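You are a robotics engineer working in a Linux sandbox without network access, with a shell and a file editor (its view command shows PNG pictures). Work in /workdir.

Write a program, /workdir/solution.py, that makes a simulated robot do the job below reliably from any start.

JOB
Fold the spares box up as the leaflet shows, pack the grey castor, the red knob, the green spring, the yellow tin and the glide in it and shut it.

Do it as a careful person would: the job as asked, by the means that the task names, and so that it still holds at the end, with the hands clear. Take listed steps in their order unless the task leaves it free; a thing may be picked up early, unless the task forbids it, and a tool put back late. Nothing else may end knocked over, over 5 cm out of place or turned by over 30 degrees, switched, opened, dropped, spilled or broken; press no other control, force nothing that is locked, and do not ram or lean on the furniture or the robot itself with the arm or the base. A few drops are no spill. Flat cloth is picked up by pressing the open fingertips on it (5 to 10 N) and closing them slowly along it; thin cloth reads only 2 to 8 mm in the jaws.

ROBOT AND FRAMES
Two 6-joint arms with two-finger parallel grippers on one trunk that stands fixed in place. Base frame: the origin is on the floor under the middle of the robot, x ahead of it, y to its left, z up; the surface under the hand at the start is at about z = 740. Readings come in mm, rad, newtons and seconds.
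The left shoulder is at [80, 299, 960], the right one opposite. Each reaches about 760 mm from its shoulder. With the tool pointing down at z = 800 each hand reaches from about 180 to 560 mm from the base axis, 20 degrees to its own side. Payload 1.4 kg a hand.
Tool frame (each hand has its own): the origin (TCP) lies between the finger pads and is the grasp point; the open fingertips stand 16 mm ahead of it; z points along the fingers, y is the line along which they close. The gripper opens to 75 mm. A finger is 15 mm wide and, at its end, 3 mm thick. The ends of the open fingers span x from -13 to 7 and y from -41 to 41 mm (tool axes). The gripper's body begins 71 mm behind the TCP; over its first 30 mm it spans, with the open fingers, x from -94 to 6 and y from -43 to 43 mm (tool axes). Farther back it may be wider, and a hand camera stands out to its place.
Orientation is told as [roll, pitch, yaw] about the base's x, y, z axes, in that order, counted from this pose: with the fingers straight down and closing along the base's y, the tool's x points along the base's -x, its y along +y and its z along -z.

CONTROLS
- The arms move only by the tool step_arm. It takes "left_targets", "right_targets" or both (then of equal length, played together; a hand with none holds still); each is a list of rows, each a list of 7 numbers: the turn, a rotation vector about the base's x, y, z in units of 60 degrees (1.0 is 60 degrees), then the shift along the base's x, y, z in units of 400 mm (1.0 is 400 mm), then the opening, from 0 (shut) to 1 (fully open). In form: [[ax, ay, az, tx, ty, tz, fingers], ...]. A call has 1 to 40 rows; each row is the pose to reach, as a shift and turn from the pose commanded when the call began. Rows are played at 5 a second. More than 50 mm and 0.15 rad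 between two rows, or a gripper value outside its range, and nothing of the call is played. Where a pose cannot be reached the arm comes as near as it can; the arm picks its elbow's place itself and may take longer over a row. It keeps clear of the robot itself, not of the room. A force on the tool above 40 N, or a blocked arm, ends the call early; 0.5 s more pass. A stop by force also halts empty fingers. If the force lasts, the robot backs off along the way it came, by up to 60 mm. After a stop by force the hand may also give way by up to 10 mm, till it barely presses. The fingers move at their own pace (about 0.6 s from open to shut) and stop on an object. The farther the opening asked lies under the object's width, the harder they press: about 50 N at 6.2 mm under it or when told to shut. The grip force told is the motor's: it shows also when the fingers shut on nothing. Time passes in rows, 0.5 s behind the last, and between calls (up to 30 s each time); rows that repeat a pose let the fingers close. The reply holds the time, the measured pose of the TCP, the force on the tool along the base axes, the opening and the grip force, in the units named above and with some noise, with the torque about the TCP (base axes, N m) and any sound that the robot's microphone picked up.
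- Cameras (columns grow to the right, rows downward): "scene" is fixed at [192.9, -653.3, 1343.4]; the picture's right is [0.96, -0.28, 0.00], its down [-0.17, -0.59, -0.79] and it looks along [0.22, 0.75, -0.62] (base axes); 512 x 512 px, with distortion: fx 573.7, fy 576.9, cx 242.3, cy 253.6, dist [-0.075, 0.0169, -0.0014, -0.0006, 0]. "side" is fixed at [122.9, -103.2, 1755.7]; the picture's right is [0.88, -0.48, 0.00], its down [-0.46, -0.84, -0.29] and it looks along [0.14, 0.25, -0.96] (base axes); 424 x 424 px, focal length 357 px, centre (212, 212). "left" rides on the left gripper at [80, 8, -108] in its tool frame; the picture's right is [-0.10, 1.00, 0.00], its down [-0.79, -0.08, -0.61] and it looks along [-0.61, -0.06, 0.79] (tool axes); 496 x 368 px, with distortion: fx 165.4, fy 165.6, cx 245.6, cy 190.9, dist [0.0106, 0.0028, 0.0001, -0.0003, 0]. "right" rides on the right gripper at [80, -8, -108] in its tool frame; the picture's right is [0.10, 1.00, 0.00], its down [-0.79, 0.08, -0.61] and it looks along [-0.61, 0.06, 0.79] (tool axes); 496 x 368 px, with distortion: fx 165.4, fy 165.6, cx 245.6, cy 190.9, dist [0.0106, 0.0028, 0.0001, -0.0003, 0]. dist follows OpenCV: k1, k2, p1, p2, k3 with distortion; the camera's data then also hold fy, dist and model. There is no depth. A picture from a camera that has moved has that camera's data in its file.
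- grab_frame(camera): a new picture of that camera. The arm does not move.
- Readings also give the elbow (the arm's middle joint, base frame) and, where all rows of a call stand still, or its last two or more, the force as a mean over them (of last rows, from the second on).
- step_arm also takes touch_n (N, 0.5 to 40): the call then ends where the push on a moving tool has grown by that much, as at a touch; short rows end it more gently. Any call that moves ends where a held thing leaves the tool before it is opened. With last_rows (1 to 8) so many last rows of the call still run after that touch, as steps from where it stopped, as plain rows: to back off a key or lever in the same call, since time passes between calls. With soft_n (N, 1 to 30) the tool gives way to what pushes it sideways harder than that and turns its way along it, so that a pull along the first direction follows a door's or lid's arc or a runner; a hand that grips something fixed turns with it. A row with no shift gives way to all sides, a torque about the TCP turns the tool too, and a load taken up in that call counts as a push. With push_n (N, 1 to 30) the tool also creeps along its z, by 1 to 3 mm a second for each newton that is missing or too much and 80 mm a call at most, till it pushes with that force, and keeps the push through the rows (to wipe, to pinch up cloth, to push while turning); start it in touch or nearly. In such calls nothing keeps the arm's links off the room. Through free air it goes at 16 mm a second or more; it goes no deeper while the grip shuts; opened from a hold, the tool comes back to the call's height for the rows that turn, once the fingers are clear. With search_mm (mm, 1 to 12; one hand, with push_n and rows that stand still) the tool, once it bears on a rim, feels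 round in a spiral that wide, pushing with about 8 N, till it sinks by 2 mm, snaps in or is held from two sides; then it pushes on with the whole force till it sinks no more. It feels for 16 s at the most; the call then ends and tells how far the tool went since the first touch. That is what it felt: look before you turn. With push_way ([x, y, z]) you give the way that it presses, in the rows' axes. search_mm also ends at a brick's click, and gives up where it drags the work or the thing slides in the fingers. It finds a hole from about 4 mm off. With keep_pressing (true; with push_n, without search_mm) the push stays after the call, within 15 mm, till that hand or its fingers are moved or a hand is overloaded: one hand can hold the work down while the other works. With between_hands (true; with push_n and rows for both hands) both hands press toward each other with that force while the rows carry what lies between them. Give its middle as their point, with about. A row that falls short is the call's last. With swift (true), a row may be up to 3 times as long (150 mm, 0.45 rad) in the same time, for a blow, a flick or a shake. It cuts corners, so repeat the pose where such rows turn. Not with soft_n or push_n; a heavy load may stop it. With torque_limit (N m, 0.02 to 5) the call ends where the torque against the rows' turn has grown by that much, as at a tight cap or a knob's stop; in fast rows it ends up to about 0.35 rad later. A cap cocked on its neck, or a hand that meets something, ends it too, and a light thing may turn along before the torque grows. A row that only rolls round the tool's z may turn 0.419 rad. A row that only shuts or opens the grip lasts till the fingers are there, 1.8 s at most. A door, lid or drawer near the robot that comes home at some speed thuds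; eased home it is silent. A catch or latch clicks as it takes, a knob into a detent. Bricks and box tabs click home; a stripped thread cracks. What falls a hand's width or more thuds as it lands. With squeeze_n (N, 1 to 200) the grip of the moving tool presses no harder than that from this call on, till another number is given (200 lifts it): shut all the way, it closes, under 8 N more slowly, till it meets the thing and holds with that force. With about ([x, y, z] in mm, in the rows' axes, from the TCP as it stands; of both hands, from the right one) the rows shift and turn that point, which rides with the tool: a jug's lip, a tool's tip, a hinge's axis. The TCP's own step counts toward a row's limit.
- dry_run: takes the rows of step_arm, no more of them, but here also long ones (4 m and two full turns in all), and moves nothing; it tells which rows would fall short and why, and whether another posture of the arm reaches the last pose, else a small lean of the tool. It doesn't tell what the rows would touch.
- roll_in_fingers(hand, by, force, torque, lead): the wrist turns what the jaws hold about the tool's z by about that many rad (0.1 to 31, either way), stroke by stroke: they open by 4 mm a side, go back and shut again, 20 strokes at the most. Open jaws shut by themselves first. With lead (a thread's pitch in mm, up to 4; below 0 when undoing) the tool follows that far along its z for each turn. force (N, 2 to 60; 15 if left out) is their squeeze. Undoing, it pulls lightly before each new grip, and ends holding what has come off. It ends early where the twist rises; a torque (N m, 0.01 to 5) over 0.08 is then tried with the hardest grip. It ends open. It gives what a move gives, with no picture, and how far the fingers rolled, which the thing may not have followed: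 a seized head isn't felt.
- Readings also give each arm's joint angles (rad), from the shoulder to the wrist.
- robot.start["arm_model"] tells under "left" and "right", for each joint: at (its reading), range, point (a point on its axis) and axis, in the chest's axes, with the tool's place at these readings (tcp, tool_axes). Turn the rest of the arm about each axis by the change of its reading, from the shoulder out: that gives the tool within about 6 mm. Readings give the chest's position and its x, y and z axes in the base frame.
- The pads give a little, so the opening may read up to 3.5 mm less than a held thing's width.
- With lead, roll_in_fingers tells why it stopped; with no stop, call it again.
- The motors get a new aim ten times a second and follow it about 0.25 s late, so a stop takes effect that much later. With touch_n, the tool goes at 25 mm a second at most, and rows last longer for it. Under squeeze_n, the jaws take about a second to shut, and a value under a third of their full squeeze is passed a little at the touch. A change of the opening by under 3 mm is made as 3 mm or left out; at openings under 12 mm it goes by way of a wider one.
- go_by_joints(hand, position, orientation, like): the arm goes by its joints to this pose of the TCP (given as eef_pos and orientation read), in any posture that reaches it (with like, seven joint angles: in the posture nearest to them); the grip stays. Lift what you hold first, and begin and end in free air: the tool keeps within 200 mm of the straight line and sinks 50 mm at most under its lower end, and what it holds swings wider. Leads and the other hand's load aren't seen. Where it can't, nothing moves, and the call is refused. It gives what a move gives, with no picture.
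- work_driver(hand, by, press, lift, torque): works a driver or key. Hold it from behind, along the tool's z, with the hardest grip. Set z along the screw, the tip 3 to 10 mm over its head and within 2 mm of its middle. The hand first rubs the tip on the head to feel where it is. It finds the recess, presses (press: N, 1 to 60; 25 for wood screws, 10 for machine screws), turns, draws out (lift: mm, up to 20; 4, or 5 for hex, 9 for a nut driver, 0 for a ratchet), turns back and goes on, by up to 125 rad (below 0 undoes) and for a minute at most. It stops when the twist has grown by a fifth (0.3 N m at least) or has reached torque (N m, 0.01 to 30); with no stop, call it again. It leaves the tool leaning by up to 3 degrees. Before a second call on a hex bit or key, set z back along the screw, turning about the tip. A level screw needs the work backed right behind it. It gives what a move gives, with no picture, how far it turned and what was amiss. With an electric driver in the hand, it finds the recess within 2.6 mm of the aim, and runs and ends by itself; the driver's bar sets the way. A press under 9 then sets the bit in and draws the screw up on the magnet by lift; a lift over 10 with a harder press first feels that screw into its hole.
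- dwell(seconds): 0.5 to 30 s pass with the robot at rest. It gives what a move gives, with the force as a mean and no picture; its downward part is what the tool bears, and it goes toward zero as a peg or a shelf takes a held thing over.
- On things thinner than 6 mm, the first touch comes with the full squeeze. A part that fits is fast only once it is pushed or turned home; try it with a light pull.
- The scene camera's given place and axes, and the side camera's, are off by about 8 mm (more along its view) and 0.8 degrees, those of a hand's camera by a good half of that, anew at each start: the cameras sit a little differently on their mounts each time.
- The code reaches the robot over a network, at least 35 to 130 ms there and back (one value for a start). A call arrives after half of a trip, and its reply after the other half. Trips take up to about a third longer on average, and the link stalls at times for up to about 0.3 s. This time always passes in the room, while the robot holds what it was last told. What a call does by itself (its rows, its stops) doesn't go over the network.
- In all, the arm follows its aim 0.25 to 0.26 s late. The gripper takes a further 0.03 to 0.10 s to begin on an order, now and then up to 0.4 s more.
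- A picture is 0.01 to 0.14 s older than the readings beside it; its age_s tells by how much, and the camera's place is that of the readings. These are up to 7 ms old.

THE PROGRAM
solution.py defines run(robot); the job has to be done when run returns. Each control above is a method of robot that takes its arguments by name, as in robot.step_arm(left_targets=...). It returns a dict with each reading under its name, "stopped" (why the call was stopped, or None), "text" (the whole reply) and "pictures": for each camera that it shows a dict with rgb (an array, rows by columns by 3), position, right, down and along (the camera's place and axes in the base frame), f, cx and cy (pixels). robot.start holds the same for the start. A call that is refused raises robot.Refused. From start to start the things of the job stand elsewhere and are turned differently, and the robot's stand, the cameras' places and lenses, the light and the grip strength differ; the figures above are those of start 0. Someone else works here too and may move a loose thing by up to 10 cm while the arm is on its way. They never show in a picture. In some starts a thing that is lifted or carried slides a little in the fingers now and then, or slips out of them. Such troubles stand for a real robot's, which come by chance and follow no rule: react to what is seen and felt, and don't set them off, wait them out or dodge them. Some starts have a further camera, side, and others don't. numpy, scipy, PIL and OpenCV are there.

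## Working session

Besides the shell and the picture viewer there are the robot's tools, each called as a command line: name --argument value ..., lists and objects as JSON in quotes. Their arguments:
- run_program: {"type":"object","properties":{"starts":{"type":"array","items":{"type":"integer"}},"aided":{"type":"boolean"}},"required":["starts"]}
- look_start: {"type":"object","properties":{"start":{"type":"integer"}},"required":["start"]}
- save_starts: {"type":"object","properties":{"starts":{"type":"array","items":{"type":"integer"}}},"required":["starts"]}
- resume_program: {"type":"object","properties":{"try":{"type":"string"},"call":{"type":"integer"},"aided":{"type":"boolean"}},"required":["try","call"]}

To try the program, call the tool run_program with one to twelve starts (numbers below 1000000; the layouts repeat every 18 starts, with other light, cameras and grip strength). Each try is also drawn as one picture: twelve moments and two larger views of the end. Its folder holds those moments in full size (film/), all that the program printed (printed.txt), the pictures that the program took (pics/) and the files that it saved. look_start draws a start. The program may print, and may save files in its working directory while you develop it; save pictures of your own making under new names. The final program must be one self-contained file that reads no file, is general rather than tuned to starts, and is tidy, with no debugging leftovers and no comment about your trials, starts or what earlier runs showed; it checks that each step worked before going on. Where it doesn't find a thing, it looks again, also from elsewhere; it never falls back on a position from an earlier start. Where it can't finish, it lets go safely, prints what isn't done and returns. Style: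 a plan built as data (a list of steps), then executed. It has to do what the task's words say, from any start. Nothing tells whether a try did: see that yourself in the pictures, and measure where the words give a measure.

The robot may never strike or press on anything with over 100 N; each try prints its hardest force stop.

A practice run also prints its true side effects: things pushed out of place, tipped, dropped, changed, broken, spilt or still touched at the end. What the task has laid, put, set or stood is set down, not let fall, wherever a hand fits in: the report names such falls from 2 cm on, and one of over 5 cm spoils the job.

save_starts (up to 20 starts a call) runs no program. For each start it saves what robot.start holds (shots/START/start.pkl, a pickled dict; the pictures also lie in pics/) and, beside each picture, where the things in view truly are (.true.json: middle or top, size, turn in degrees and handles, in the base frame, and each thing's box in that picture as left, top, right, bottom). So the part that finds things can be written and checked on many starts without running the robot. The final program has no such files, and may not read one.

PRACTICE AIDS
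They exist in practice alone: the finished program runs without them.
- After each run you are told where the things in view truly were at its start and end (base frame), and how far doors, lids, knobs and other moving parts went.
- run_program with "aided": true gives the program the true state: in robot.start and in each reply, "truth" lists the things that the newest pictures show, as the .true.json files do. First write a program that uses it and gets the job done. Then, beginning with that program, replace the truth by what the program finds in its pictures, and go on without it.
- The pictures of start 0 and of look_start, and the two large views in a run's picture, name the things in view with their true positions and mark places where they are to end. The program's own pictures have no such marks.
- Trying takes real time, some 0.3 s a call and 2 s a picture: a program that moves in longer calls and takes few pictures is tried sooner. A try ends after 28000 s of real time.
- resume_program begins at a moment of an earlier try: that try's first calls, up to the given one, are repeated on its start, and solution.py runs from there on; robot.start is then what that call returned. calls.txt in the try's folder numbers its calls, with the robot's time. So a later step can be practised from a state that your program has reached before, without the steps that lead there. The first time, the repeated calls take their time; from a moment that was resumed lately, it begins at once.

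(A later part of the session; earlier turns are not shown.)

```bash
cd /workdir; cat src/e_move.py
```

```text
from e_find import *
# ---------------------------------------------------------------- holding, sliding and carrying

SHUT = np.vstack([FINGER, FINGER * [1, -1, 1, 1]])
FLOOR = 2 * HALF
INSIDE = np.array([[-80, -52], [80, 63]])  # the part of the floor that wings and flap leave free
LAYOUTS = [{'grey castor': (-33 * s, 22, 70 + 50 * s), 'red knob': (0, -28, 0), 'green spring': (55 * s, -28, 0),
            'yellow tin': (37 * s, 34, 0), 'glide': (-55 * s, -27, 0)} for s in (1, -1)]  # x, y and turn of each in the box
LEANS = (-10, 5, 20, 32, 44)
HANDY = np.array([405, -15])               # where the arms get at all sides of the box


def stands_out(R, direction, depth=12):
    """How far the last `depth` mm of the shut fingers stand out from their tip in this direction."""
    near = SHUT[SHUT[:, 2] > TIP[2] - depth]
    way = times(np.swapaxes(R, -1, -2), direction)
    return np.max(way @ (near[:, :3] - TIP).T + near[:, 3], -1)


def clear(move, offset, **more):
    """A waypoint beside another, with no push."""
    return replace(move, pose=rigid(p=offset) @ move.pose, force=np.zeros(3), torque=np.zeros(3), **more)


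def stations(way, step):
    """Places (x, y, yaw) of the box along a way, about `step` apart."""
    legs = [np.linspace(a, b, int(np.linalg.norm((b - a) * [1, 1, 250]) / step) + 2)[1:] for a, b in zip(way, way[1:])]
    return np.vstack([way[0], *legs])


class Mover(Finder):
    """Strokes that hold the card down, slide it, and carry the spares."""

    handled = None

    def lying(self):
        """The panels that lie on the table, or nearly."""
        return tuple(name for name, T in panel_frames(self.belief.folds()).items() if T[2, 2] > 0.9)

    def holding(self, xs, ys, best, on_wall=False, leans=(-28, 0, 28), way=()):
        """Shut fingers press the card down at one of these places, if they can near `best`, and lead it along `way`."""
        touches = ('front', 'top', 'inner', 'flap', 'left front ear', 'right front ear') if on_wall else self.lying()

        def moves(arm, options):
            x, y, yaw, lean_x, lean_y = options.T
            R, box = hand(yaw, lean_x, lean_y), self.belief.box()
            low = FLOOR + WALL * on_wall + stands_out(R, -UP)
            over = [Move(box @ place(R, vec(x, y, low + z)), step=20, touches=touches * (z < 20)) for z in (70, 12, 0)]
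            down, press = replace(over[2], force=-11 * UP, step=3, pause=1), arm.firmest(over[2].pose)
            cost = np.hypot(lean_x, lean_y) / 80 + on_wall * np.cos(rad(yaw)) ** 2 / 2
            if len(way):
                return [*over[:2], replace(down, cost=cost),
                        *[replace(down, pose=flat_pose(*to) @ inverse(box) @ down.pose, box=flat_pose(*to)) for to in way[1:]]]
            return [*over[:2], down, replace(over[2], force=vec(0, 0, -press), cost=cost + (19 - press) / 5)]

        def mismatch(options, work):
            return np.hypot(*(options[:, :2] - best(work)).T) / 80

        options, frames = grid(xs, ys, range(-135, 181, 45), (-20, 0, 20), leans), panel_frames(self.belief.folds())
        off_card = np.min([card_distance(options[:, :3] * [1, 1, 0], name, frames[name]) for name in self.lying()], 0)
        return Stroke(options[(off_card < 2) | on_wall], moves, mismatch)

    def chosen(self, stroke, hold=None, arms=None):
        choice = self.choose(stroke, hold, arms)[1]
        if choice is None:
            raise NoRoom('no room for the hands')
        return choice

    def begin(self, stroke, hold=None):
        """Choose a stroke, take hold, look from its first pose; returns the arm, its moves and the holder."""
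        arm, option, held = self.chosen(stroke, hold)
        holder = self.other(arm) if hold else None
        if holder:
            first = hold.moves(holder, held)[0]
            self.travel(holder, first.pose, 0).wait(1)
            self.play()
            self.look(holder)
            *down, press = hold.moves(holder, held)
            self.follow(holder, down)
            self.play()
            self.note('hold', holder)
            holder.go(holder.pose(), press.push())
            self.play()
            self.belief.loosen(4)
        else:
            self.park(self.other(arm))
        first = stroke.moves(arm, option)[0]
        self.travel(arm, first.pose, first.opening).wait(1)
        self.play()
        self.look(arm)
        return arm, stroke.moves(arm, option), holder

    def end(self, holder, slack=4):
        if holder:
            holder.rise(18)
            self.play()
        self.belief.loosen(slack)

    def pinch(self, names, options, height, folds={}):
        """Poses in the box frame with the pads on both faces of a panel, the tips this far from its crease.

        An option is the panel's number among the names, the place along its crease, the hand's flip and its lean.
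        """
        number, along, flip, lean = options
        frames = panel_frames(self.belief.folds() | folds)
        F = np.array([frames[name] @ crease_frame(name) for name in names])[np.int32(number)] @ rigid(spin(1, np.pi / 2))
        return F @ place(spin(0, rad(lean)) @ hand(90 * flip), vec(0, along, height))

    def dragging(self, way):
        """A standing side wall is pinched at its top and the box is led along a way of places (x, y, yaw)."""
        standing = [name for name in SIDES if 65 < self.belief.folds()[name] < 105]

        def moves(arm, options):
            def move(box, height, opening=3, **more):
                return Move(box @ self.pinch(standing, options.T, WALL - 20 + height), opening, touches=standing, box=box,
                            grip=3 * (opening == 3), **more)

            start, *places = [self.belief.box(), *[flat_pose(*to) for to in way[1:]]]
            return [move(start, 60, 36, cost=abs(options.T[1]) / 100 + abs(options.T[3]) / 60), move(start, 0, 36, step=12),
                    move(start, 0, pause=3), move(start, 3), *[move(to, 3, step=10) for to in places],
                    move(places[-1], 0, pause=2), move(places[-1], 0, 24, pause=2), move(places[-1], 70, 24, pause=1)]

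        return Stroke(grid(range(len(standing)), (-35, 0, 35), (-1, 1), (-30, -15, 0, 15, 30)), moves) if standing else None

    def shift_box(self, way):
        """Drag the box along a way by a wall, or if none can be held, slide it under the fingertips."""
        stroke = self.dragging(way)
        if stroke is None or self.choose(stroke)[1] is None:
            return self.slide(way)
        arm, moves, _ = self.begin(stroke)
        self.follow(arm, moves[1:3])
        self.play()
        if arm.width < 1.0:
            raise Trouble('the side wall is not in the fingers')
        self.follow(arm, moves[3:-2])
        self.belief.expect(Belief.PLACE, way[-1], [7, 7, 0.05])
        self.play()
        self.note('*dragged', arm)
        self.follow(arm, moves[-2:])
        self.play()
        self.look(arm)

    def slide(self, way):
        """Both hands press on the card, far apart, and lead it along a way of places (x, y, yaw)."""
        front = self.holding((-35, 0, 35), (-105, -35), None, way=way)
        lid = self.holding((-35, 0, 35), (170, 215), lambda work: (0, 215), way=way)
        arm, option, held = self.chosen(front, lid)
        strokes = {arm: (front, option), self.other(arm): (lid, held)}
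        for arm, (stroke, option) in strokes.items():
            self.travel(arm, stroke.moves(arm, option)[0].pose, 0).wait(1)
            self.play()
        for arm in strokes:
            self.look(arm)
        for arm, (stroke, option) in strokes.items():
            self.follow(arm, stroke.moves(arm, option)[:3])
        self.play()
        grips = {arm: inverse(self.belief.box()) @ arm.pose() for arm in strokes}
        pulls = {arm: np.zeros(2) for arm in strokes}
        for station in [*stations([self.belief.x[Belief.PLACE], *way[1:]], 10)[1:], *[way[-1]] * 3]:
            for arm, grip in grips.items():
                arm.go(flat_pose(*station) @ grip, [*pulls[arm], -11]).wait(1)
            self.level()
            self.play()
            for arm, pull in pulls.items():
                pulls[arm] = capped(pull + 0.55 * arm.force_for(arm.lag() * [1, 1, 0])[:2], 13)
                self.note('slide', arm)
        for arm in strokes:
            arm.go(arm.pose(), -9 * UP).rise(18)
        self.play()
        self.belief.expect(Belief.PLACE, way[-1], [10, 10, 0.05])
        self.inspect()

    def card_points(self, places):
        """Points round the card's panels with the box at each of these places."""
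        return apply(flat_pose(*np.transpose(places))[:, None], edge_points(panel_frames(self.belief.folds()))[::5])

    def way_to(self, goal):
        """A way for the box that keeps it off the leaflet and the shelf, or None."""
        start = self.belief.x[Belief.PLACE]
        nearer = [min(start[0], goal[0]) - back for back in (0, 25)]
        for via in [[], *[[np.r_[x, start[1:]]] for x in nearer], *[[np.r_[x, start[1:]], np.r_[x, goal[1:]]] for x in nearer]]:
            points = self.card_points(stations([start, *via, goal], 12))
            room = np.min([solid_distance(points, planes).min(1) for planes in [SHELF - [0, 0, 0, -4], *self.obstacles]], 0)
            if room[-1] > 14 and room.min() > min(room[0] - 0.5, 12):
                return [start, *via, goal]
        return None

    def near_card(self, way, wanted=30):
        """The spares on the table that the card would come close to on this way, or leave less room than wanted."""
        points = self.card_points(stations(way, 15))
        room = np.r_[np.full(len(points) - 1, 16), wanted]
        return [name for name, spare in self.spares.items()
                if name not in self.packed and (spare.distance(points).min(1) < room).any()]

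    def effort(self, strokes, goal, without=()):
        """What the strokes would cost with the box at this place and these spares out of the way."""
        trial = copy.copy(self)
        trial.belief, trial.spares = copy.deepcopy(self.belief), {k: v for k, v in self.spares.items() if k not in without}
        trial.belief.x[Belief.PLACE] = goal
        return strokes(trial) + max(self.first_edge + 50 - goal[0], 0) / 20  # the base stays where table was seen

    def make_room(self, strokes, easy):
        """Slide the box, and set spares aside, unless the strokes (a function that rates them) are easy as things lie."""
        for _ in range(3):
            cost = self.effort(strokes, self.belief.x[Belief.PLACE]) - 0.6
            if cost < easy:
                return
            self.place_leaflet()
            cost, way, blocking = self.better_place(strokes, cost, easy)
            if way is None:
                return
            for name in blocking:
                self.set_aside(name, way, self.spares[name].pose[:3, 3])
            if len(way) > 1:
                self.shift_box([self.belief.x[Belief.PLACE], *way[1:]])
            easy = max(easy, cost) + 0.3

    def pick(self, names, strokes, easy):
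        """The first of these panels whose strokes are easy as things lie, or else the easiest, with room made for it."""
        costs = {}
        for name in names:
            costs[name] = self.effort(functools.partial(strokes, name=name), self.belief.x[Belief.PLACE])
            if costs[name] - 0.6 < easy:
                return name
        name = min(costs, key=costs.get)
        self.make_room(functools.partial(strokes, name=name), easy)
        return name

    def better_place(self, strokes, cost, easy):
        """What the strokes cost at a better place for the box, the way there, and the spares that are in that way."""
        here, best, tried = self.belief.x[Belief.PLACE], (cost, None, ()), 0
        straight = np.pi * np.round(here[2] / np.pi)
        goals = grid(range(325, 446, 20), HANDY[1] + np.arange(-120, 121, 40), straight + rad([-22, -14, -7, 0, 7, 14, 22]))
        odd = (np.linalg.norm((goals - [*HANDY, straight]) / [50, 150, 0.6], axis=1)
               + np.linalg.norm((goals - here) / [500, 500, 2], axis=1))
        ways = itertools.islice(filter(None, map(self.way_to, goals[np.argsort(odd)])), 24)
        for way, wanted in itertools.chain([([here], 30)], zip(ways, itertools.cycle([30] * 7 + [100])), [([here], 100)]):
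            blocking = self.near_card(way, wanted)
            if len(way) == 1 and not blocking:
                continue
            cost, tried = self.effort(strokes, way[-1], blocking) + 0.2 * len(blocking), tried + 1
            if cost < best[0]:
                best = cost, way, blocking
            if best[0] < easy + tried / 12:
                break
        return best

    def taking(self, name):
        """A spare is gripped from above and lifted; an option is the hand's yaw on it and its lean."""
        spare = self.spares[name]

        def moves(arm, options):
            yaw, lean = options.T
            wide = min(spare.width + 36, OPEN)

            def move(height, opening, **more):
                return Move(shift(0, 0, height) @ spare.pose @ spare.grasp(yaw, lean), opening, touches=(name,), **more)

            cost = abs(lean - 10) / 50 + np.minimum(abs(np.sin(rad(yaw))) * 2, 0.8) * bool(spare.period)
            return [move(70, OPEN, cost=cost), move(40, wide, pause=1), move(0, wide, step=8, pause=1),
                    move(0, spare.width, grip=OPEN, pause=5), move(60, spare.width, grip=OPEN, step=15)]

        return Stroke(grid(spare.grips or range(0, 360, 20), LEANS), moves)

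    def setting(self, name, goals, costs):
        """A spare is set down; an option is the grasp and the number of one of these poses."""
        spare = self.spares[name]

        def moves(arm, options):
            yaw, lean, goal = options.T

            def move(height, free=0, **more):
                pose = shift(0, 0, height) @ goals[np.int32(goal)] @ spare.grasp(yaw, lean)
                return Move(pose, spare.width + free, grip=OPEN * (free == 0), touches=(name,), **more)

            return [move(75, cost=costs[np.int32(goal)]), move(12, step=12), move(0, force=-1.5 * UP, step=3, pause=2),
                    move(0, 9, pause=3), move(70, 9, step=12)]

        return Stroke(grid(spare.grips or [0], LEANS, range(len(goals))), moves)

    def plan_carry(self, name, taking, setting, slack):
        """The arm and grasp with which a spare is taken and set down most easily, and the ways to set it down then.

        To do both with one grasp may cost `slack` more than to do each in the easiest way.
        """
        best, choice, apart = np.inf, None, np.full(2, np.inf)
        for arm in self.arms:
            (takes, costs, _), (sets, set_costs, _) = (self.rate(arm, s.moves(arm, s.options)) for s in (taking, setting))
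            apart = np.minimum(apart, [costs.min(initial=np.inf), set_costs.min(initial=np.inf)])
            for grasp, cost in zip(taking.options[takes], costs):
                same = (setting.options[sets, :2] == grasp * [bool(self.spares[name].period), 1]).all(1)
                if same.any() and cost + set_costs[same].min() < best:
                    best, choice = cost + set_costs[same].min(), (arm, grasp, replace(setting, options=setting.options[sets[same]]))
        if choice is None or best > apart.sum() + slack:
            raise NoRoom(f'no hand can carry the {name} there')
        return choice

    def sight(self, arm, name):
        """Look for a spare where it should be; says how far off it is."""
        spare, lens, self.handled = self.spares[name], self.picture(arm), name
        self.fit([lens])
        for reach in (20, 120):
            score, pose = spare.match(lens, spare.pose[:2, 3], reach, spare.pose[2, 3] - TABLE)
            others = [other.pose for other in self.spares.values() if other is not spare and other.pose is not None]
            if score > 0.66 and all(gap(pose, other)[0] > 22 for other in others):
                if spare.period:
                    turns = [pose @ rigid(spin(2, a)) for a in rad(np.arange(0, 360, spare.period))]
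                    pose = min(turns, key=lambda turned: gap(turned, spare.pose)[1])
                (distance, angle), spare.pose, self.handled = gap(pose, spare.pose), pose, None
                return distance + 20 * angle
        raise Trouble(f'the {name} is not where it was')

    def carry(self, name, goals, costs, slack=np.inf):
        """Pick a spare up and set it down at the best of these poses."""
        spare, taking = self.spares[name], self.taking(name)
        for _ in range(5):
            arm, grasp, setting = self.plan_carry(name, taking, self.setting(name, goals, costs), slack)
            self.park(self.other(arm))
            self.travel(arm, taking.moves(arm, grasp)[0].pose, OPEN).wait(2)
            self.play()
            if self.sight(arm, name) > 9:
                continue
            self.follow(arm, taking.moves(arm, grasp)[1:2])
            self.play()
            if self.sight(arm, name) < 9:
                break
        else:
            raise Trouble(f'the {name} does not stay where it is seen')
        self.handled, (_, above, down, grip, lift) = name, taking.moves(arm, grasp)
        self.follow(arm, [above, down])
        self.play()
        self.note('down', arm)
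        if arm.lag()[2] < -9:
            raise Trouble(f'the fingers do not get down beside the {name}')
        self.bear(arm, name, [grip], squeeze_n=30)
        arm.load, arm.bulk = down, 26.0
        self.bear(arm, name, [lift])
        option = self.chosen(setting, arms=[arm])[1]
        self.travel(arm, setting.moves(arm, option)[0].pose).wait(2)
        self.bear(arm, name, [])
        self.fit([self.picture(arm)])
        moves = setting.moves(arm, option)
        self.bear(arm, name, moves[:3])
        self.note('*set', arm)
        if arm.lag()[2] < -14:
            raise Trouble(f'the {name} does not get down')
        spare.pose = rigid(p=-arm.lag() * [1, 1, 0]) @ goals[int(option[2])]
        arm.load, arm.bulk = None, 0.0
        self.follow(arm, moves[3:])
        self.play(squeeze_n=UNLIMITED)
        self.handled = None
        return arm

    def bear(self, arm, name, moves, **options):
        self.follow(arm, moves)
        self.play(**options)
        self.check_load(arm, name)

    def check_load(self, arm, name):
        if not -8 < arm.width - self.spares[name].width < 14:
            raise Trouble(f'the {name} is not in the fingers')

    def set_aside(self, name, way, near):
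        """Carry a spare to a free place near this point that is well clear of the box's way."""
        spare, last = self.spares[name], way[-1]
        places = np.array([*stations(way, 15), [*HANDY, np.pi * np.round(last[2] / np.pi)]])
        before_front = apply(flat_pose(*places[-2:].T), [0, -235, 0])
        card = np.vstack([self.card_points(places).reshape(-1, 3)[::3], before_front])
        spots = grid(np.arange(max(self.first_edge + 20, 240), 570, 20), self.middle + np.arange(-520, 521, 20), [TABLE + 10])
        room = [np.linalg.norm(spots[:, None] - card, axis=-1).min(1) - 15,
                *[solid_distance(spots, planes) - 30 for planes in self.obstacles],
                *[other.distance(spots) for other in self.spares.values() if other is not spare]]
        cost = np.linalg.norm(spots - near, axis=1) / 150 + np.exp((65 - np.min(room, 0)) / 12)
        best = np.argsort(cost)[:8]
        x, y, yaw = np.r_[tuple(np.c_[spots[best, :2], np.full(len(best), a)] for a in rad(np.arange(0, 360, 45)))].T
        self.sight(self.carry(name, flat_pose(x, y, yaw), np.tile(cost[best], 8)), name)

    def places_in_box(self, name, reach, step):
        """Poses for a spare within reach of its slot in either layout, and how much is wrong with each."""
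        spare, box, poses, costs = self.spares[name], self.belief.box(), [], []
        shifts = np.arange(-reach, reach + 1, step)
        offsets = grid(shifts, shifts, (-15, 0, 15) if spare.period and reach < 20 else range(0, 360, 30))
        for layout in LAYOUTS:
            x, y, yaw = (layout[name] + offsets).T
            pose = box @ rigid(spin(2, rad(yaw)), vec(x, y, FLOOR))
            centres, radii = apply(pose[:, None], spare.balls * [1, 1, 0]), spare.balls[:, 2]
            local = apply(inverse(box), centres)[..., :2]
            room = [np.minimum(local - INSIDE[0], INSIDE[1] - local).min(-1) + 6,
                    *[self.spares[other].distance(centres) for other in self.packed]]
            astray = sum(np.linalg.norm(self.spares[other].pose[:2, 3] - apply(box, vec(*layout[other][:2], 0))[:2])
                         for other in self.packed)
            poses.append(pose)
            costs.append(np.hypot(*offsets.T[:2]) / 12 + np.exp((4 - (np.min(room, 0) - radii).min(1)) / 2) + astray / 30
                         + bool(spare.period) * 20 * np.sin(np.pi * offsets[:, 2] / 360) ** 2)
        poses, costs = np.vstack(poses), np.hstack(costs)
        best = np.argsort(costs)[:min(np.sum(costs < costs.min() + 2 + reach / 8), 200 if spare.period else 900)]
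        return poses[best], costs[best]

    def pack(self, name):
        """Set a spare down in its slot, by way of a handier place if that helps, or else wherever it fits."""
        spare = self.spares[name]
        for reach, step, slack in ((5, 5, 1.2), (5, 5, 1.2), (15, 5, np.inf), (120, 8, np.inf)):
            try:
                self.carry(name, *self.places_in_box(name, reach, step), slack)
                return self.packed.append(name)
            except NoRoom:
                if self.handled or reach > 15:
                    raise
            if not spare.relayed:
                spare.relayed = True
                self.set_aside(name, [self.belief.x[Belief.PLACE]], vec(self.belief.x[0], spare.pose[1, 3], TABLE))

    def in_box(self, name):
        spare = self.spares[name]
        centres = apply(inverse(self.belief.box()) @ spare.pose, spare.balls * [1, 1, 0])[:, :2]
        return (np.minimum(centres - INSIDE[0], INSIDE[1] + [0, 10] - centres).min(1) - spare.balls[:, 2]).min() > -6
```

```bash
cd /workdir; cat src/f_fold.py
```

```text
from e_move import *
# ---------------------------------------------------------------- folding

FLAT = panel_frames({})
AT_FRONT = (*FRONT, 'left tab', 'right tab', 'left front ear', 'right front ear', 'base')
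OVERLAP = 12  # by which the fingertips reach past the edge of a panel that they push


def free_edge(name):
    """The middle and half the length of a panel's free edge, along its crease."""
    corners = apply(inverse(crease_frame(name)), vec(*PANELS[name].corners.T, 0))
    ends = corners[corners[:, 0] > PANELS[name].width - 0.5, 1]
    return ends.mean(), np.ptp(ends) / 2


def outward(angle):
    """Direction of a panel that is folded by this angle, and the normal of its outer face."""
    c, s = np.cos(rad(angle)), np.sin(rad(angle))
    return vec(c, 0, s), vec(s, 0, -c)


def overhang(R):
    """By how many degrees the fingers lean over an edge that they push towards -x."""
    return np.degrees(np.arctan((stands_out(R, [-1, 0, 0], 25) - stands_out(R, [-1, 0, 0], 5)) / 21))


class Folder(Mover):
    """The strokes that fold the card."""

    def hinge(self, name):
        return self.belief.box() @ FLAT[name] @ crease_frame(name)

    def cracking(self, name):
        """One open finger pins the card beside a crease; the other grips the flap's edge and tips it up."""
        width, (middle, half) = PANELS[name].width, free_edge(name)
        span, lying = OPEN - 5, self.lying()

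        def moves(arm, options):
            along, flip, lean, most = options.T
            F = self.hinge(name)

            def move(tilt, opening, height=0, down=0, inward=0, lift=0, **more):
                at = vec(np.where(lean * flip < 0, 5, -7) * (lean != 0), -flip * opening / 2, TIP[2])
                R = spin(1, -rad(tilt)) @ spin(0, rad(lean)) @ hand(-90 * flip)
                return Move(F @ place(R, vec(width - span, along, HALF + height), at), opening,
                            times(F[:3, :3], vec(-inward, 0, -down)), F[:3, 1] * -lift * opening, at,
                            touches=lying, **more)

            press = arm.firmest(move(0, OPEN).pose, move(0, OPEN).at)
            cost = abs(along - middle) / 100 + abs(lean) / 20 + (19 - press) / 3 + (47 - most) / 25
            tips = [move(most * u, span, 0, press - k, 4 + 4 * k, 4 * k, grip=22)
                    for u, k in zip(np.linspace(0.06, 1, 10), np.minimum(1, np.arange(1, 11) / 4))]
            return [move(-3, OPEN, 50, cost=cost), move(-3, OPEN, 14, step=12), move(-3, OPEN, 0, step=3), move(-3, OPEN, 0, 8, lift=-3),
                    move(-3, OPEN, 0, press, lift=-3), move(-3, span, 0, press, 4, -3, grip=22, pause=5), *tips,
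                    move(most, OPEN, 0, press - 4), move(0, OPEN), move(0, OPEN, 60)]

        if name == 'inner':
            return Stroke(grid(range(-24, 25, 12), (-1, 1), range(-24, 25, 8), [47]), moves)
        return Stroke(grid(middle + np.linspace(-1, 1, 5) * (half - 12), (-1, 1), range(-24, 25, 8), (27, 37, 47)), moves)

    def crack(self, name):
        arm, moves, _ = self.begin(self.cracking(name))
        for retry in range(3):
            outwards = rigid(p=2.5 * retry * self.hinge(name)[:3, 0])
            *land, press, grip = [replace(m, pose=outwards @ m.pose, torque=m.torque * (1 + 2 * retry)) for m in moves[1:6]]
            self.follow(arm, land)
            self.play()
            self.note('touch', arm)
            self.follow(arm, [press, grip])
            self.play(squeeze_n=12)
            self.note('gripped', arm)
            if arm.width > 53 or retry == 2:
                break
            self.follow(arm, [replace(press, pause=2), land[1]])
        self.follow(arm, moves[6:-1])
        self.play()
        self.follow(arm, moves[-1:])
        self.play(squeeze_n=UNLIMITED)
        self.end(None)

    def pushing(self, root, name, folds, R, along, yields, overlap, share=0.85):
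        """The shut fingers bear on a panel's edge or outer face while the crease `yields` gives way."""
        F, frames = self.hinge(root), panel_frames(self.belief.folds() | folds)
        to_root = inverse(frames[PANELS[root].parent] @ crease_frame(root))
        panel, crease = (to_root @ frames[n] @ crease_frame(n) for n in (name, yields))
        angle = (np.degrees(np.arctan2(panel[2, 0], panel[0, 0])) + 90) % 360 - 90
        edge = apply(panel, [PANELS[name].width, 0, -HALF])
        way, normal = outward(np.maximum(angle, 90 + np.degrees(np.arcsin(R[..., 0, 2]))))
        tip = edge - (min(overlap, edge[2] + 1) if angle < 90 else overlap) * way + stands_out(R, -normal)[..., None] * normal + vec(0, along, 0)
        lever = edge - overlap * outward(angle)[0] * (angle > 85) - crease[:3, 3]
        slope = (np.degrees(np.arctan2(lever[2], lever[0])) + 90) % 360 - 90
        radial, across = outward(slope)
        need = share * crease_moment(yields, folds[yields] + 3, self.belief.folds()[yields]) / np.linalg.norm(lever)
        slant = np.clip(90 + overhang(R) - slope - 22, 0, 62)
        force = -need * (across + np.tan(rad(slant))[..., None] * radial)
        return Move(F @ place(R, tip), 0, times(F[:3, :3], force), folds=folds, touches=(name,), step=12)

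    def folding_over(self, name, angle):
        """A raised flap is pushed over until it nearly lies on its neighbour, so that it springs back upright."""
        middle, half = free_edge(name)

        def moves(arm, options):
            along, R = options.T[0], hand(*options.T[1:])
            rest, away = max(self.belief.folds()[name], 6), self.hinge(name)[:3, 0]
            path = [self.pushing(name, name, {name: a}, R, along, name, OVERLAP) for a in np.linspace(rest, angle, 9)]
            cost = abs(along - middle) / 150 + (np.maximum(overhang(R) + 12, 0) / 16) ** 2 + np.hypot(*options.T[2:]) / 80
            return [clear(path[0], 9 * away + 65 * UP, cost=cost), clear(path[0], 9 * away + 8 * UP, step=20),
                    clear(path[0], 9 * away, step=4), *path]

        options = grid(middle + np.linspace(-1, 1, 5) * (half - 12), range(-90, 91, 30), (-24, -12, 0, 12), (-20, 0, 20))
        return Stroke(options[overhang(hand(*options.T[1:])) < 24], moves)

    def drive(self, arm, holder, path, angles, lead=15):
        """Push along a path of moves no faster than the card follows; returns the angle that was reached."""
        tips, forces = np.array([apply(move.pose, move.at) for move in path]), np.array([move.force for move in path])
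        sizes = np.linalg.norm(forces, axis=1)
        reached, goal, share, stuck, pull = angles[0], 0, 1.0, 0, np.zeros(3)
        self.follow(arm, [replace(path[0], force=forces[0] / 2, step=3, pause=1)], holder)
        for tried in range(int(np.ptp(angles) / 8) + 6):
            self.play()
            here = apply(arm.pose(), arm.at)
            now = np.argmin(np.linalg.norm(tips - here, axis=1) + 99 * (abs(angles - reached) > 60))
            gained, reached, stray = angles[now] - reached, angles[now], here - tips[now]
            self.note(f'   {reached:.0f} s{share:.1f} {np.round(apply(inverse(self.belief.box()), tips[now]))}', arm)
            stuck = (stuck + 1) * (gained < 2 and tried > 0)
            if reached > angles[-1] - 2 or stuck > 3:
                break
            if tried:
                share = np.clip(share + np.interp(gained / lead, [0.1, 0.6, 1, 1.5], [0.3, 0, 0, -0.3]), 0.4, 2.2)
            if 60 < reached < 100 and gained > lead / 2:
                share = min(share, 0.8)
            if reached > 80:
                pull = capped(pull - 0.5 * arm.force_for(stray), 3.5)
            else:
                pull = min(share - 1, 1) * 2.5 * UP * (share > 1)
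            goal, soon = max(goal, np.argmin(abs(angles - reached - lead))), min(now + 4, len(path) - 1)
            ahead = tips[goal] + stray * np.interp(reached, [65, 90], [0.8, 0]) - here
            force, soft = share * sizes[goal] / sizes[soon] * forces[soon] + pull, arm.softness(arm.plan, arm.at)
            scale = min(1, 26 / np.linalg.norm(force + np.linalg.solve(soft, ahead)), 90 / np.linalg.norm(ahead + soft @ force))
            pose = place(path[goal].pose[:3, :3], here + scale * ahead, arm.at)
            self.follow(arm, [replace(path[goal], pose=pose, force=scale * force, step=8)], holder)
        self.play()
        self.note('*driven', arm)
        return reached

    def holding_for(self, name):
        """Where to hold the card while this flap is folded over."""
        def beside(work):
            return apply(crease_frame(name), [-90, work[0], 0])[:2]

        if name.endswith('side'):
            return self.holding(np.array([-55, -25, 5]) * PANELS[name].way[0], (-62, -30, 0, 30, 62), beside)
        if name == 'flap':
            return self.holding((-60, -30, 0, 30, 60), (160, 175, 190), beside)
        return self.holding(np.array([-60, -30, 0]) * PANELS[name].way[0], (142, 170, 200, 230, 260), beside)

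    def fold_over(self, name, angle):
        arm, moves, holder = self.begin(self.folding_over(name, angle), self.holding_for(name))
        local, away = inverse(self.hinge(name)) @ moves[0].pose, self.hinge(name)[:3, 0]
        rest = max(self.belief.folds()[name], 6)

        def at(a, overlap=OVERLAP, share=1.0):
            return self.pushing(name, name, {name: a}, local[:3, :3], apply(local, TIP)[1], name, overlap, share)

        self.follow(arm, moves[:3], holder)
        if rest < 30:
            low = max(rest - 6, 6)
            angles, overlap = np.arange(low, 70, 1.0), PANELS[name].width * np.sin(rad(low)) + 1
            self.follow(arm, [clear(at(low, overlap), 7 * away, step=4)], holder)
            reached = self.drive(arm, holder, [at(a, overlap) for a in angles], angles)
            rest = max(rest, rest_after(reached))
            self.follow(arm, [at((rest + reached) / 2, overlap, 0.3), clear(at(rest, overlap), 7 * away),
                              clear(at(rest), 7 * away, step=4)], holder)
        angles = np.arange(rest, angle + 1, 1.0)
        reached = self.drive(arm, holder, [at(a) for a in angles], angles)
        back = np.linspace(reached, rest_after(reached) - 8, 4)[1:]
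        self.follow(arm, [*[at(a, share=u) for a, u in zip(back, (0.4, 0.15, 0))], clear(at(back[-1]), 8 * away + 45 * UP)], holder)
        self.play()
        self.end(holder)
        self.belief.expect_folds({name: rest_after(reached + 2)}, 6)

    def turning_ear(self, name, angle):
        """The ear is pinched from above and rolled round its upright crease, nearly on to the side wall."""
        s, t = PANELS[PANELS[name].parent].way[0], PANELS[name].way[1]

        def moves(arm, options):
            depth, flip, tilt, lean = options.T
            box, rest, back = self.belief.box(), self.belief.folds()[name], rest_after(angle)

            def move(a, opening=3, height=0, load=0.0, **more):
                yaw = rad(90 * t + s * t * a)
                point = vec(96.6 * s + 41 * np.cos(yaw), 73.3 * t + 41 * np.sin(yaw), WALL - depth + height)
                force = load / 2 / 41 * s * t * vec(-np.sin(yaw), np.cos(yaw), 0)
                return Move(box @ place(spin(2, yaw) @ hand(flip, tilt, lean), point), opening, box[:3, :3] @ force,
                            load / 2 * s * t * UP, folds={name: a}, touches=(name,), grip=3 * (opening == 3), **more)

            cost = (20 - depth) / 30 + abs(tilt) / 100 + abs(lean) / 20
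            return [move(rest, 40, 50, cost=cost), move(rest, 36, step=12), move(rest, pause=4),
                    *[move(a, load=crease_moment(name, a, rest)) for a in np.linspace(rest, angle, 9)[1:]],
                    move(angle, load=crease_moment(name, angle, rest), pause=6),
                    move((angle + back) / 2, load=60), move(back), move(back, 22, pause=2), move(back, 22, 50)]

        return Stroke(grid((14, 20), (0, 180), (-24, -12, 0, 12), (-9, 0, 9)), moves)

    def holding_anywhere(self):
        return self.holding((-50, 0, 50), (-165, -105, -40, 0, 40, 105, 165), lambda work: (0, 0))

    def turn_ear(self, name, angle):
        arm, moves, holder = self.begin(self.turning_ear(name, angle), self.holding_anywhere())
        for part in (moves[:3], moves[3:-4]):
            self.follow(arm, part)
            self.play()
            self.note('ear', arm)
            if arm.width < 1.0:
                raise Trouble(f'the {name} is not in the fingers')
        behind = np.degrees(rotvec(arm.plan[:3, :3] @ arm.pose()[:3, :3].T)[2]) * np.sign(moves[-5].torque[2])
        self.follow(arm, moves[-4:])
        self.play()
        self.end(holder, 7)
        self.belief.expect_folds({name: rest_after(angle - 2 - max(behind, 0))}, 3)

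    def straddle(self, options, inner, opening, height, down=0, outside=3, **more):
        """One finger outside the standing front wall and the other on the inner wall, which is folded this far."""
        along, flip, lean = options.T
        R = spin(0, rad(lean)) @ hand(90 * flip)
        pose = self.hinge('front') @ place(R, vec(outside - opening / 2, along, height + stands_out(R, -UP, 4)))
        return Move(pose, opening, -down * UP, folds=dict(zip(FRONT, (90, 90, inner))), touches=AT_FRONT, **{'step': 12} | more)

    def rolling_front(self):
        """One finger raises the front and rolls the inner wall over; then both squeeze the double wall at its foot."""
        span = 52

        def moves(arm, options):
            along, flip, lean = options.T
            away, R = self.hinge('front')[:3, 0], spin(0, rad(lean)) @ hand(90 * flip)
            front, top, inner = rest = [max(self.belief.folds()[name], 0) for name in FRONT]
            straddle, cost = functools.partial(self.straddle, options), abs(along) / 100 + abs(lean) / 25

            def lift(angles, yields='front', overlap=16, share=0.85):
                move = self.pushing('front', 'inner', dict(zip(FRONT, angles)), R, along, yields, overlap, share)
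                return replace(move, pose=rigid(p=away * span / 2) @ move.pose, opening=span, touches=AT_FRONT,
                               at=vec(0, flip * span / 2, TIP[2]), step=16)

            squeeze = [straddle(70, 28, 8), straddle(80, 19, 10), straddle(90, 10, 14, grip=10, pause=4),
                       straddle(90, 26, 8, pause=2), straddle(90, 26, 85)]
            if self.rolled():
                return [straddle(90, 40, 100, outside=12, cost=cost), straddle(90, 40, 30, outside=12), *squeeze]
            first = lift(rest)
            path = [clear(first, 12 * away + 70 * UP, cost=cost), clear(first, 12 * away + 8 * UP, step=20),
                    clear(first, 12 * away, step=4), replace(first, step=4)]
            if front < 15:
                front, low = 22, lift((22, top, inner), overlap=8)
                path += [*[lift((a, top + 7, inner + 6), overlap=8) for a in (8, 18, 30, 42, 54)],
                         lift((36, top + 3, inner + 3), overlap=8, share=0.3), clear(low, 5 * away),
                         clear(lift((22, top, inner)), 5 * away, step=4)]
            return [*path, *[lift((a, top + 7, inner + 6)) for a in np.linspace(front + 8, 90, 6)],
                    *[lift((90, a, max(15, inner)), 'top') for a in (30, 45, 60) if a > top + 7],
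                    straddle(0, span, 62, 4, outside=10, pause=1), straddle(25, span, 38, 7, outside=10, pause=1),
                    straddle(35, 44, 27, 6), straddle(50, 39, 17, 7), straddle(60, 37, 5, 8, pause=1), *squeeze]

        return Stroke(grid((-20, 0, 20), (-1, 1), range(-24, 25, 8)), moves)

    def rolled(self):
        folds = self.belief.folds()
        return folds['front'] > 75 and folds['top'] + folds['inner'] > 150

    def holding_base(self):
        return self.holding((-50, -25, 0, 25, 50), (15, 35, 55), lambda work: (0, 0))

    def sink(self, arm, holder, above, move):
        """Go down to a pose against the spring of the card, in line; if stuck, try again from above and harder."""
        pull = np.zeros(3)
        for harder in (0, 4, 8):
            pull = capped(pull + 0.6 * arm.force_for(arm.lag() * [1, 1, 0]) * [1, 1, 0], 6)
            self.follow(arm, [replace(above, force=above.force + pull), replace(move, force=move.force + pull - harder * UP)], holder)
            self.play()
            self.note('*sunk', arm)
            if arm.lag()[2] > -8:
                return
        raise Trouble('the fingers do not get down beside the front wall')

    def roll_front(self):
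        rolled = self.rolled()
        arm, moves, holder = self.begin(self.rolling_front(), self.holding_base())
        self.follow(arm, moves[:2 if rolled else -9], holder)
        self.play()
        self.note('*over', arm)
        if not rolled:
            self.sink(arm, holder, *moves[-10:-8])
            self.follow(arm, moves[-8:-6], holder)
            self.play()
            self.sink(arm, holder, *moves[-7:-5])
        self.follow(arm, moves[-5:-2], holder)
        self.play()
        self.note('*rolled', arm)
        arm.go(shift(0, 0, -8) @ arm.plan, -11 * UP)
        for squeeze in (12, 7, 4, 2):  # eased off, the inner wall lets its tabs find their slots
            arm.wait(2)
            self.play(squeeze_n=squeeze)
        self.note('*eased', arm)
        self.follow(arm, moves[-2:-1], holder)
        self.play()
        self.follow(arm, moves[-1:], holder)
        self.play(squeeze_n=UNLIMITED)
        self.end(holder)
        self.belief.expect_folds(dict.fromkeys(FRONT, 90), 2)

    def press_tabs(self, along):
        """Press on the double wall's top, so that the tabs at its foot go into their slots."""
        arm, moves, _ = self.begin(self.holding([along], [-71], None, on_wall=True))
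        self.follow(arm, moves)
        arm.wait(3)
        self.play()
        self.note('*pressed', arm)
        arm.rise(40)
        self.play()
        self.end(None)
```

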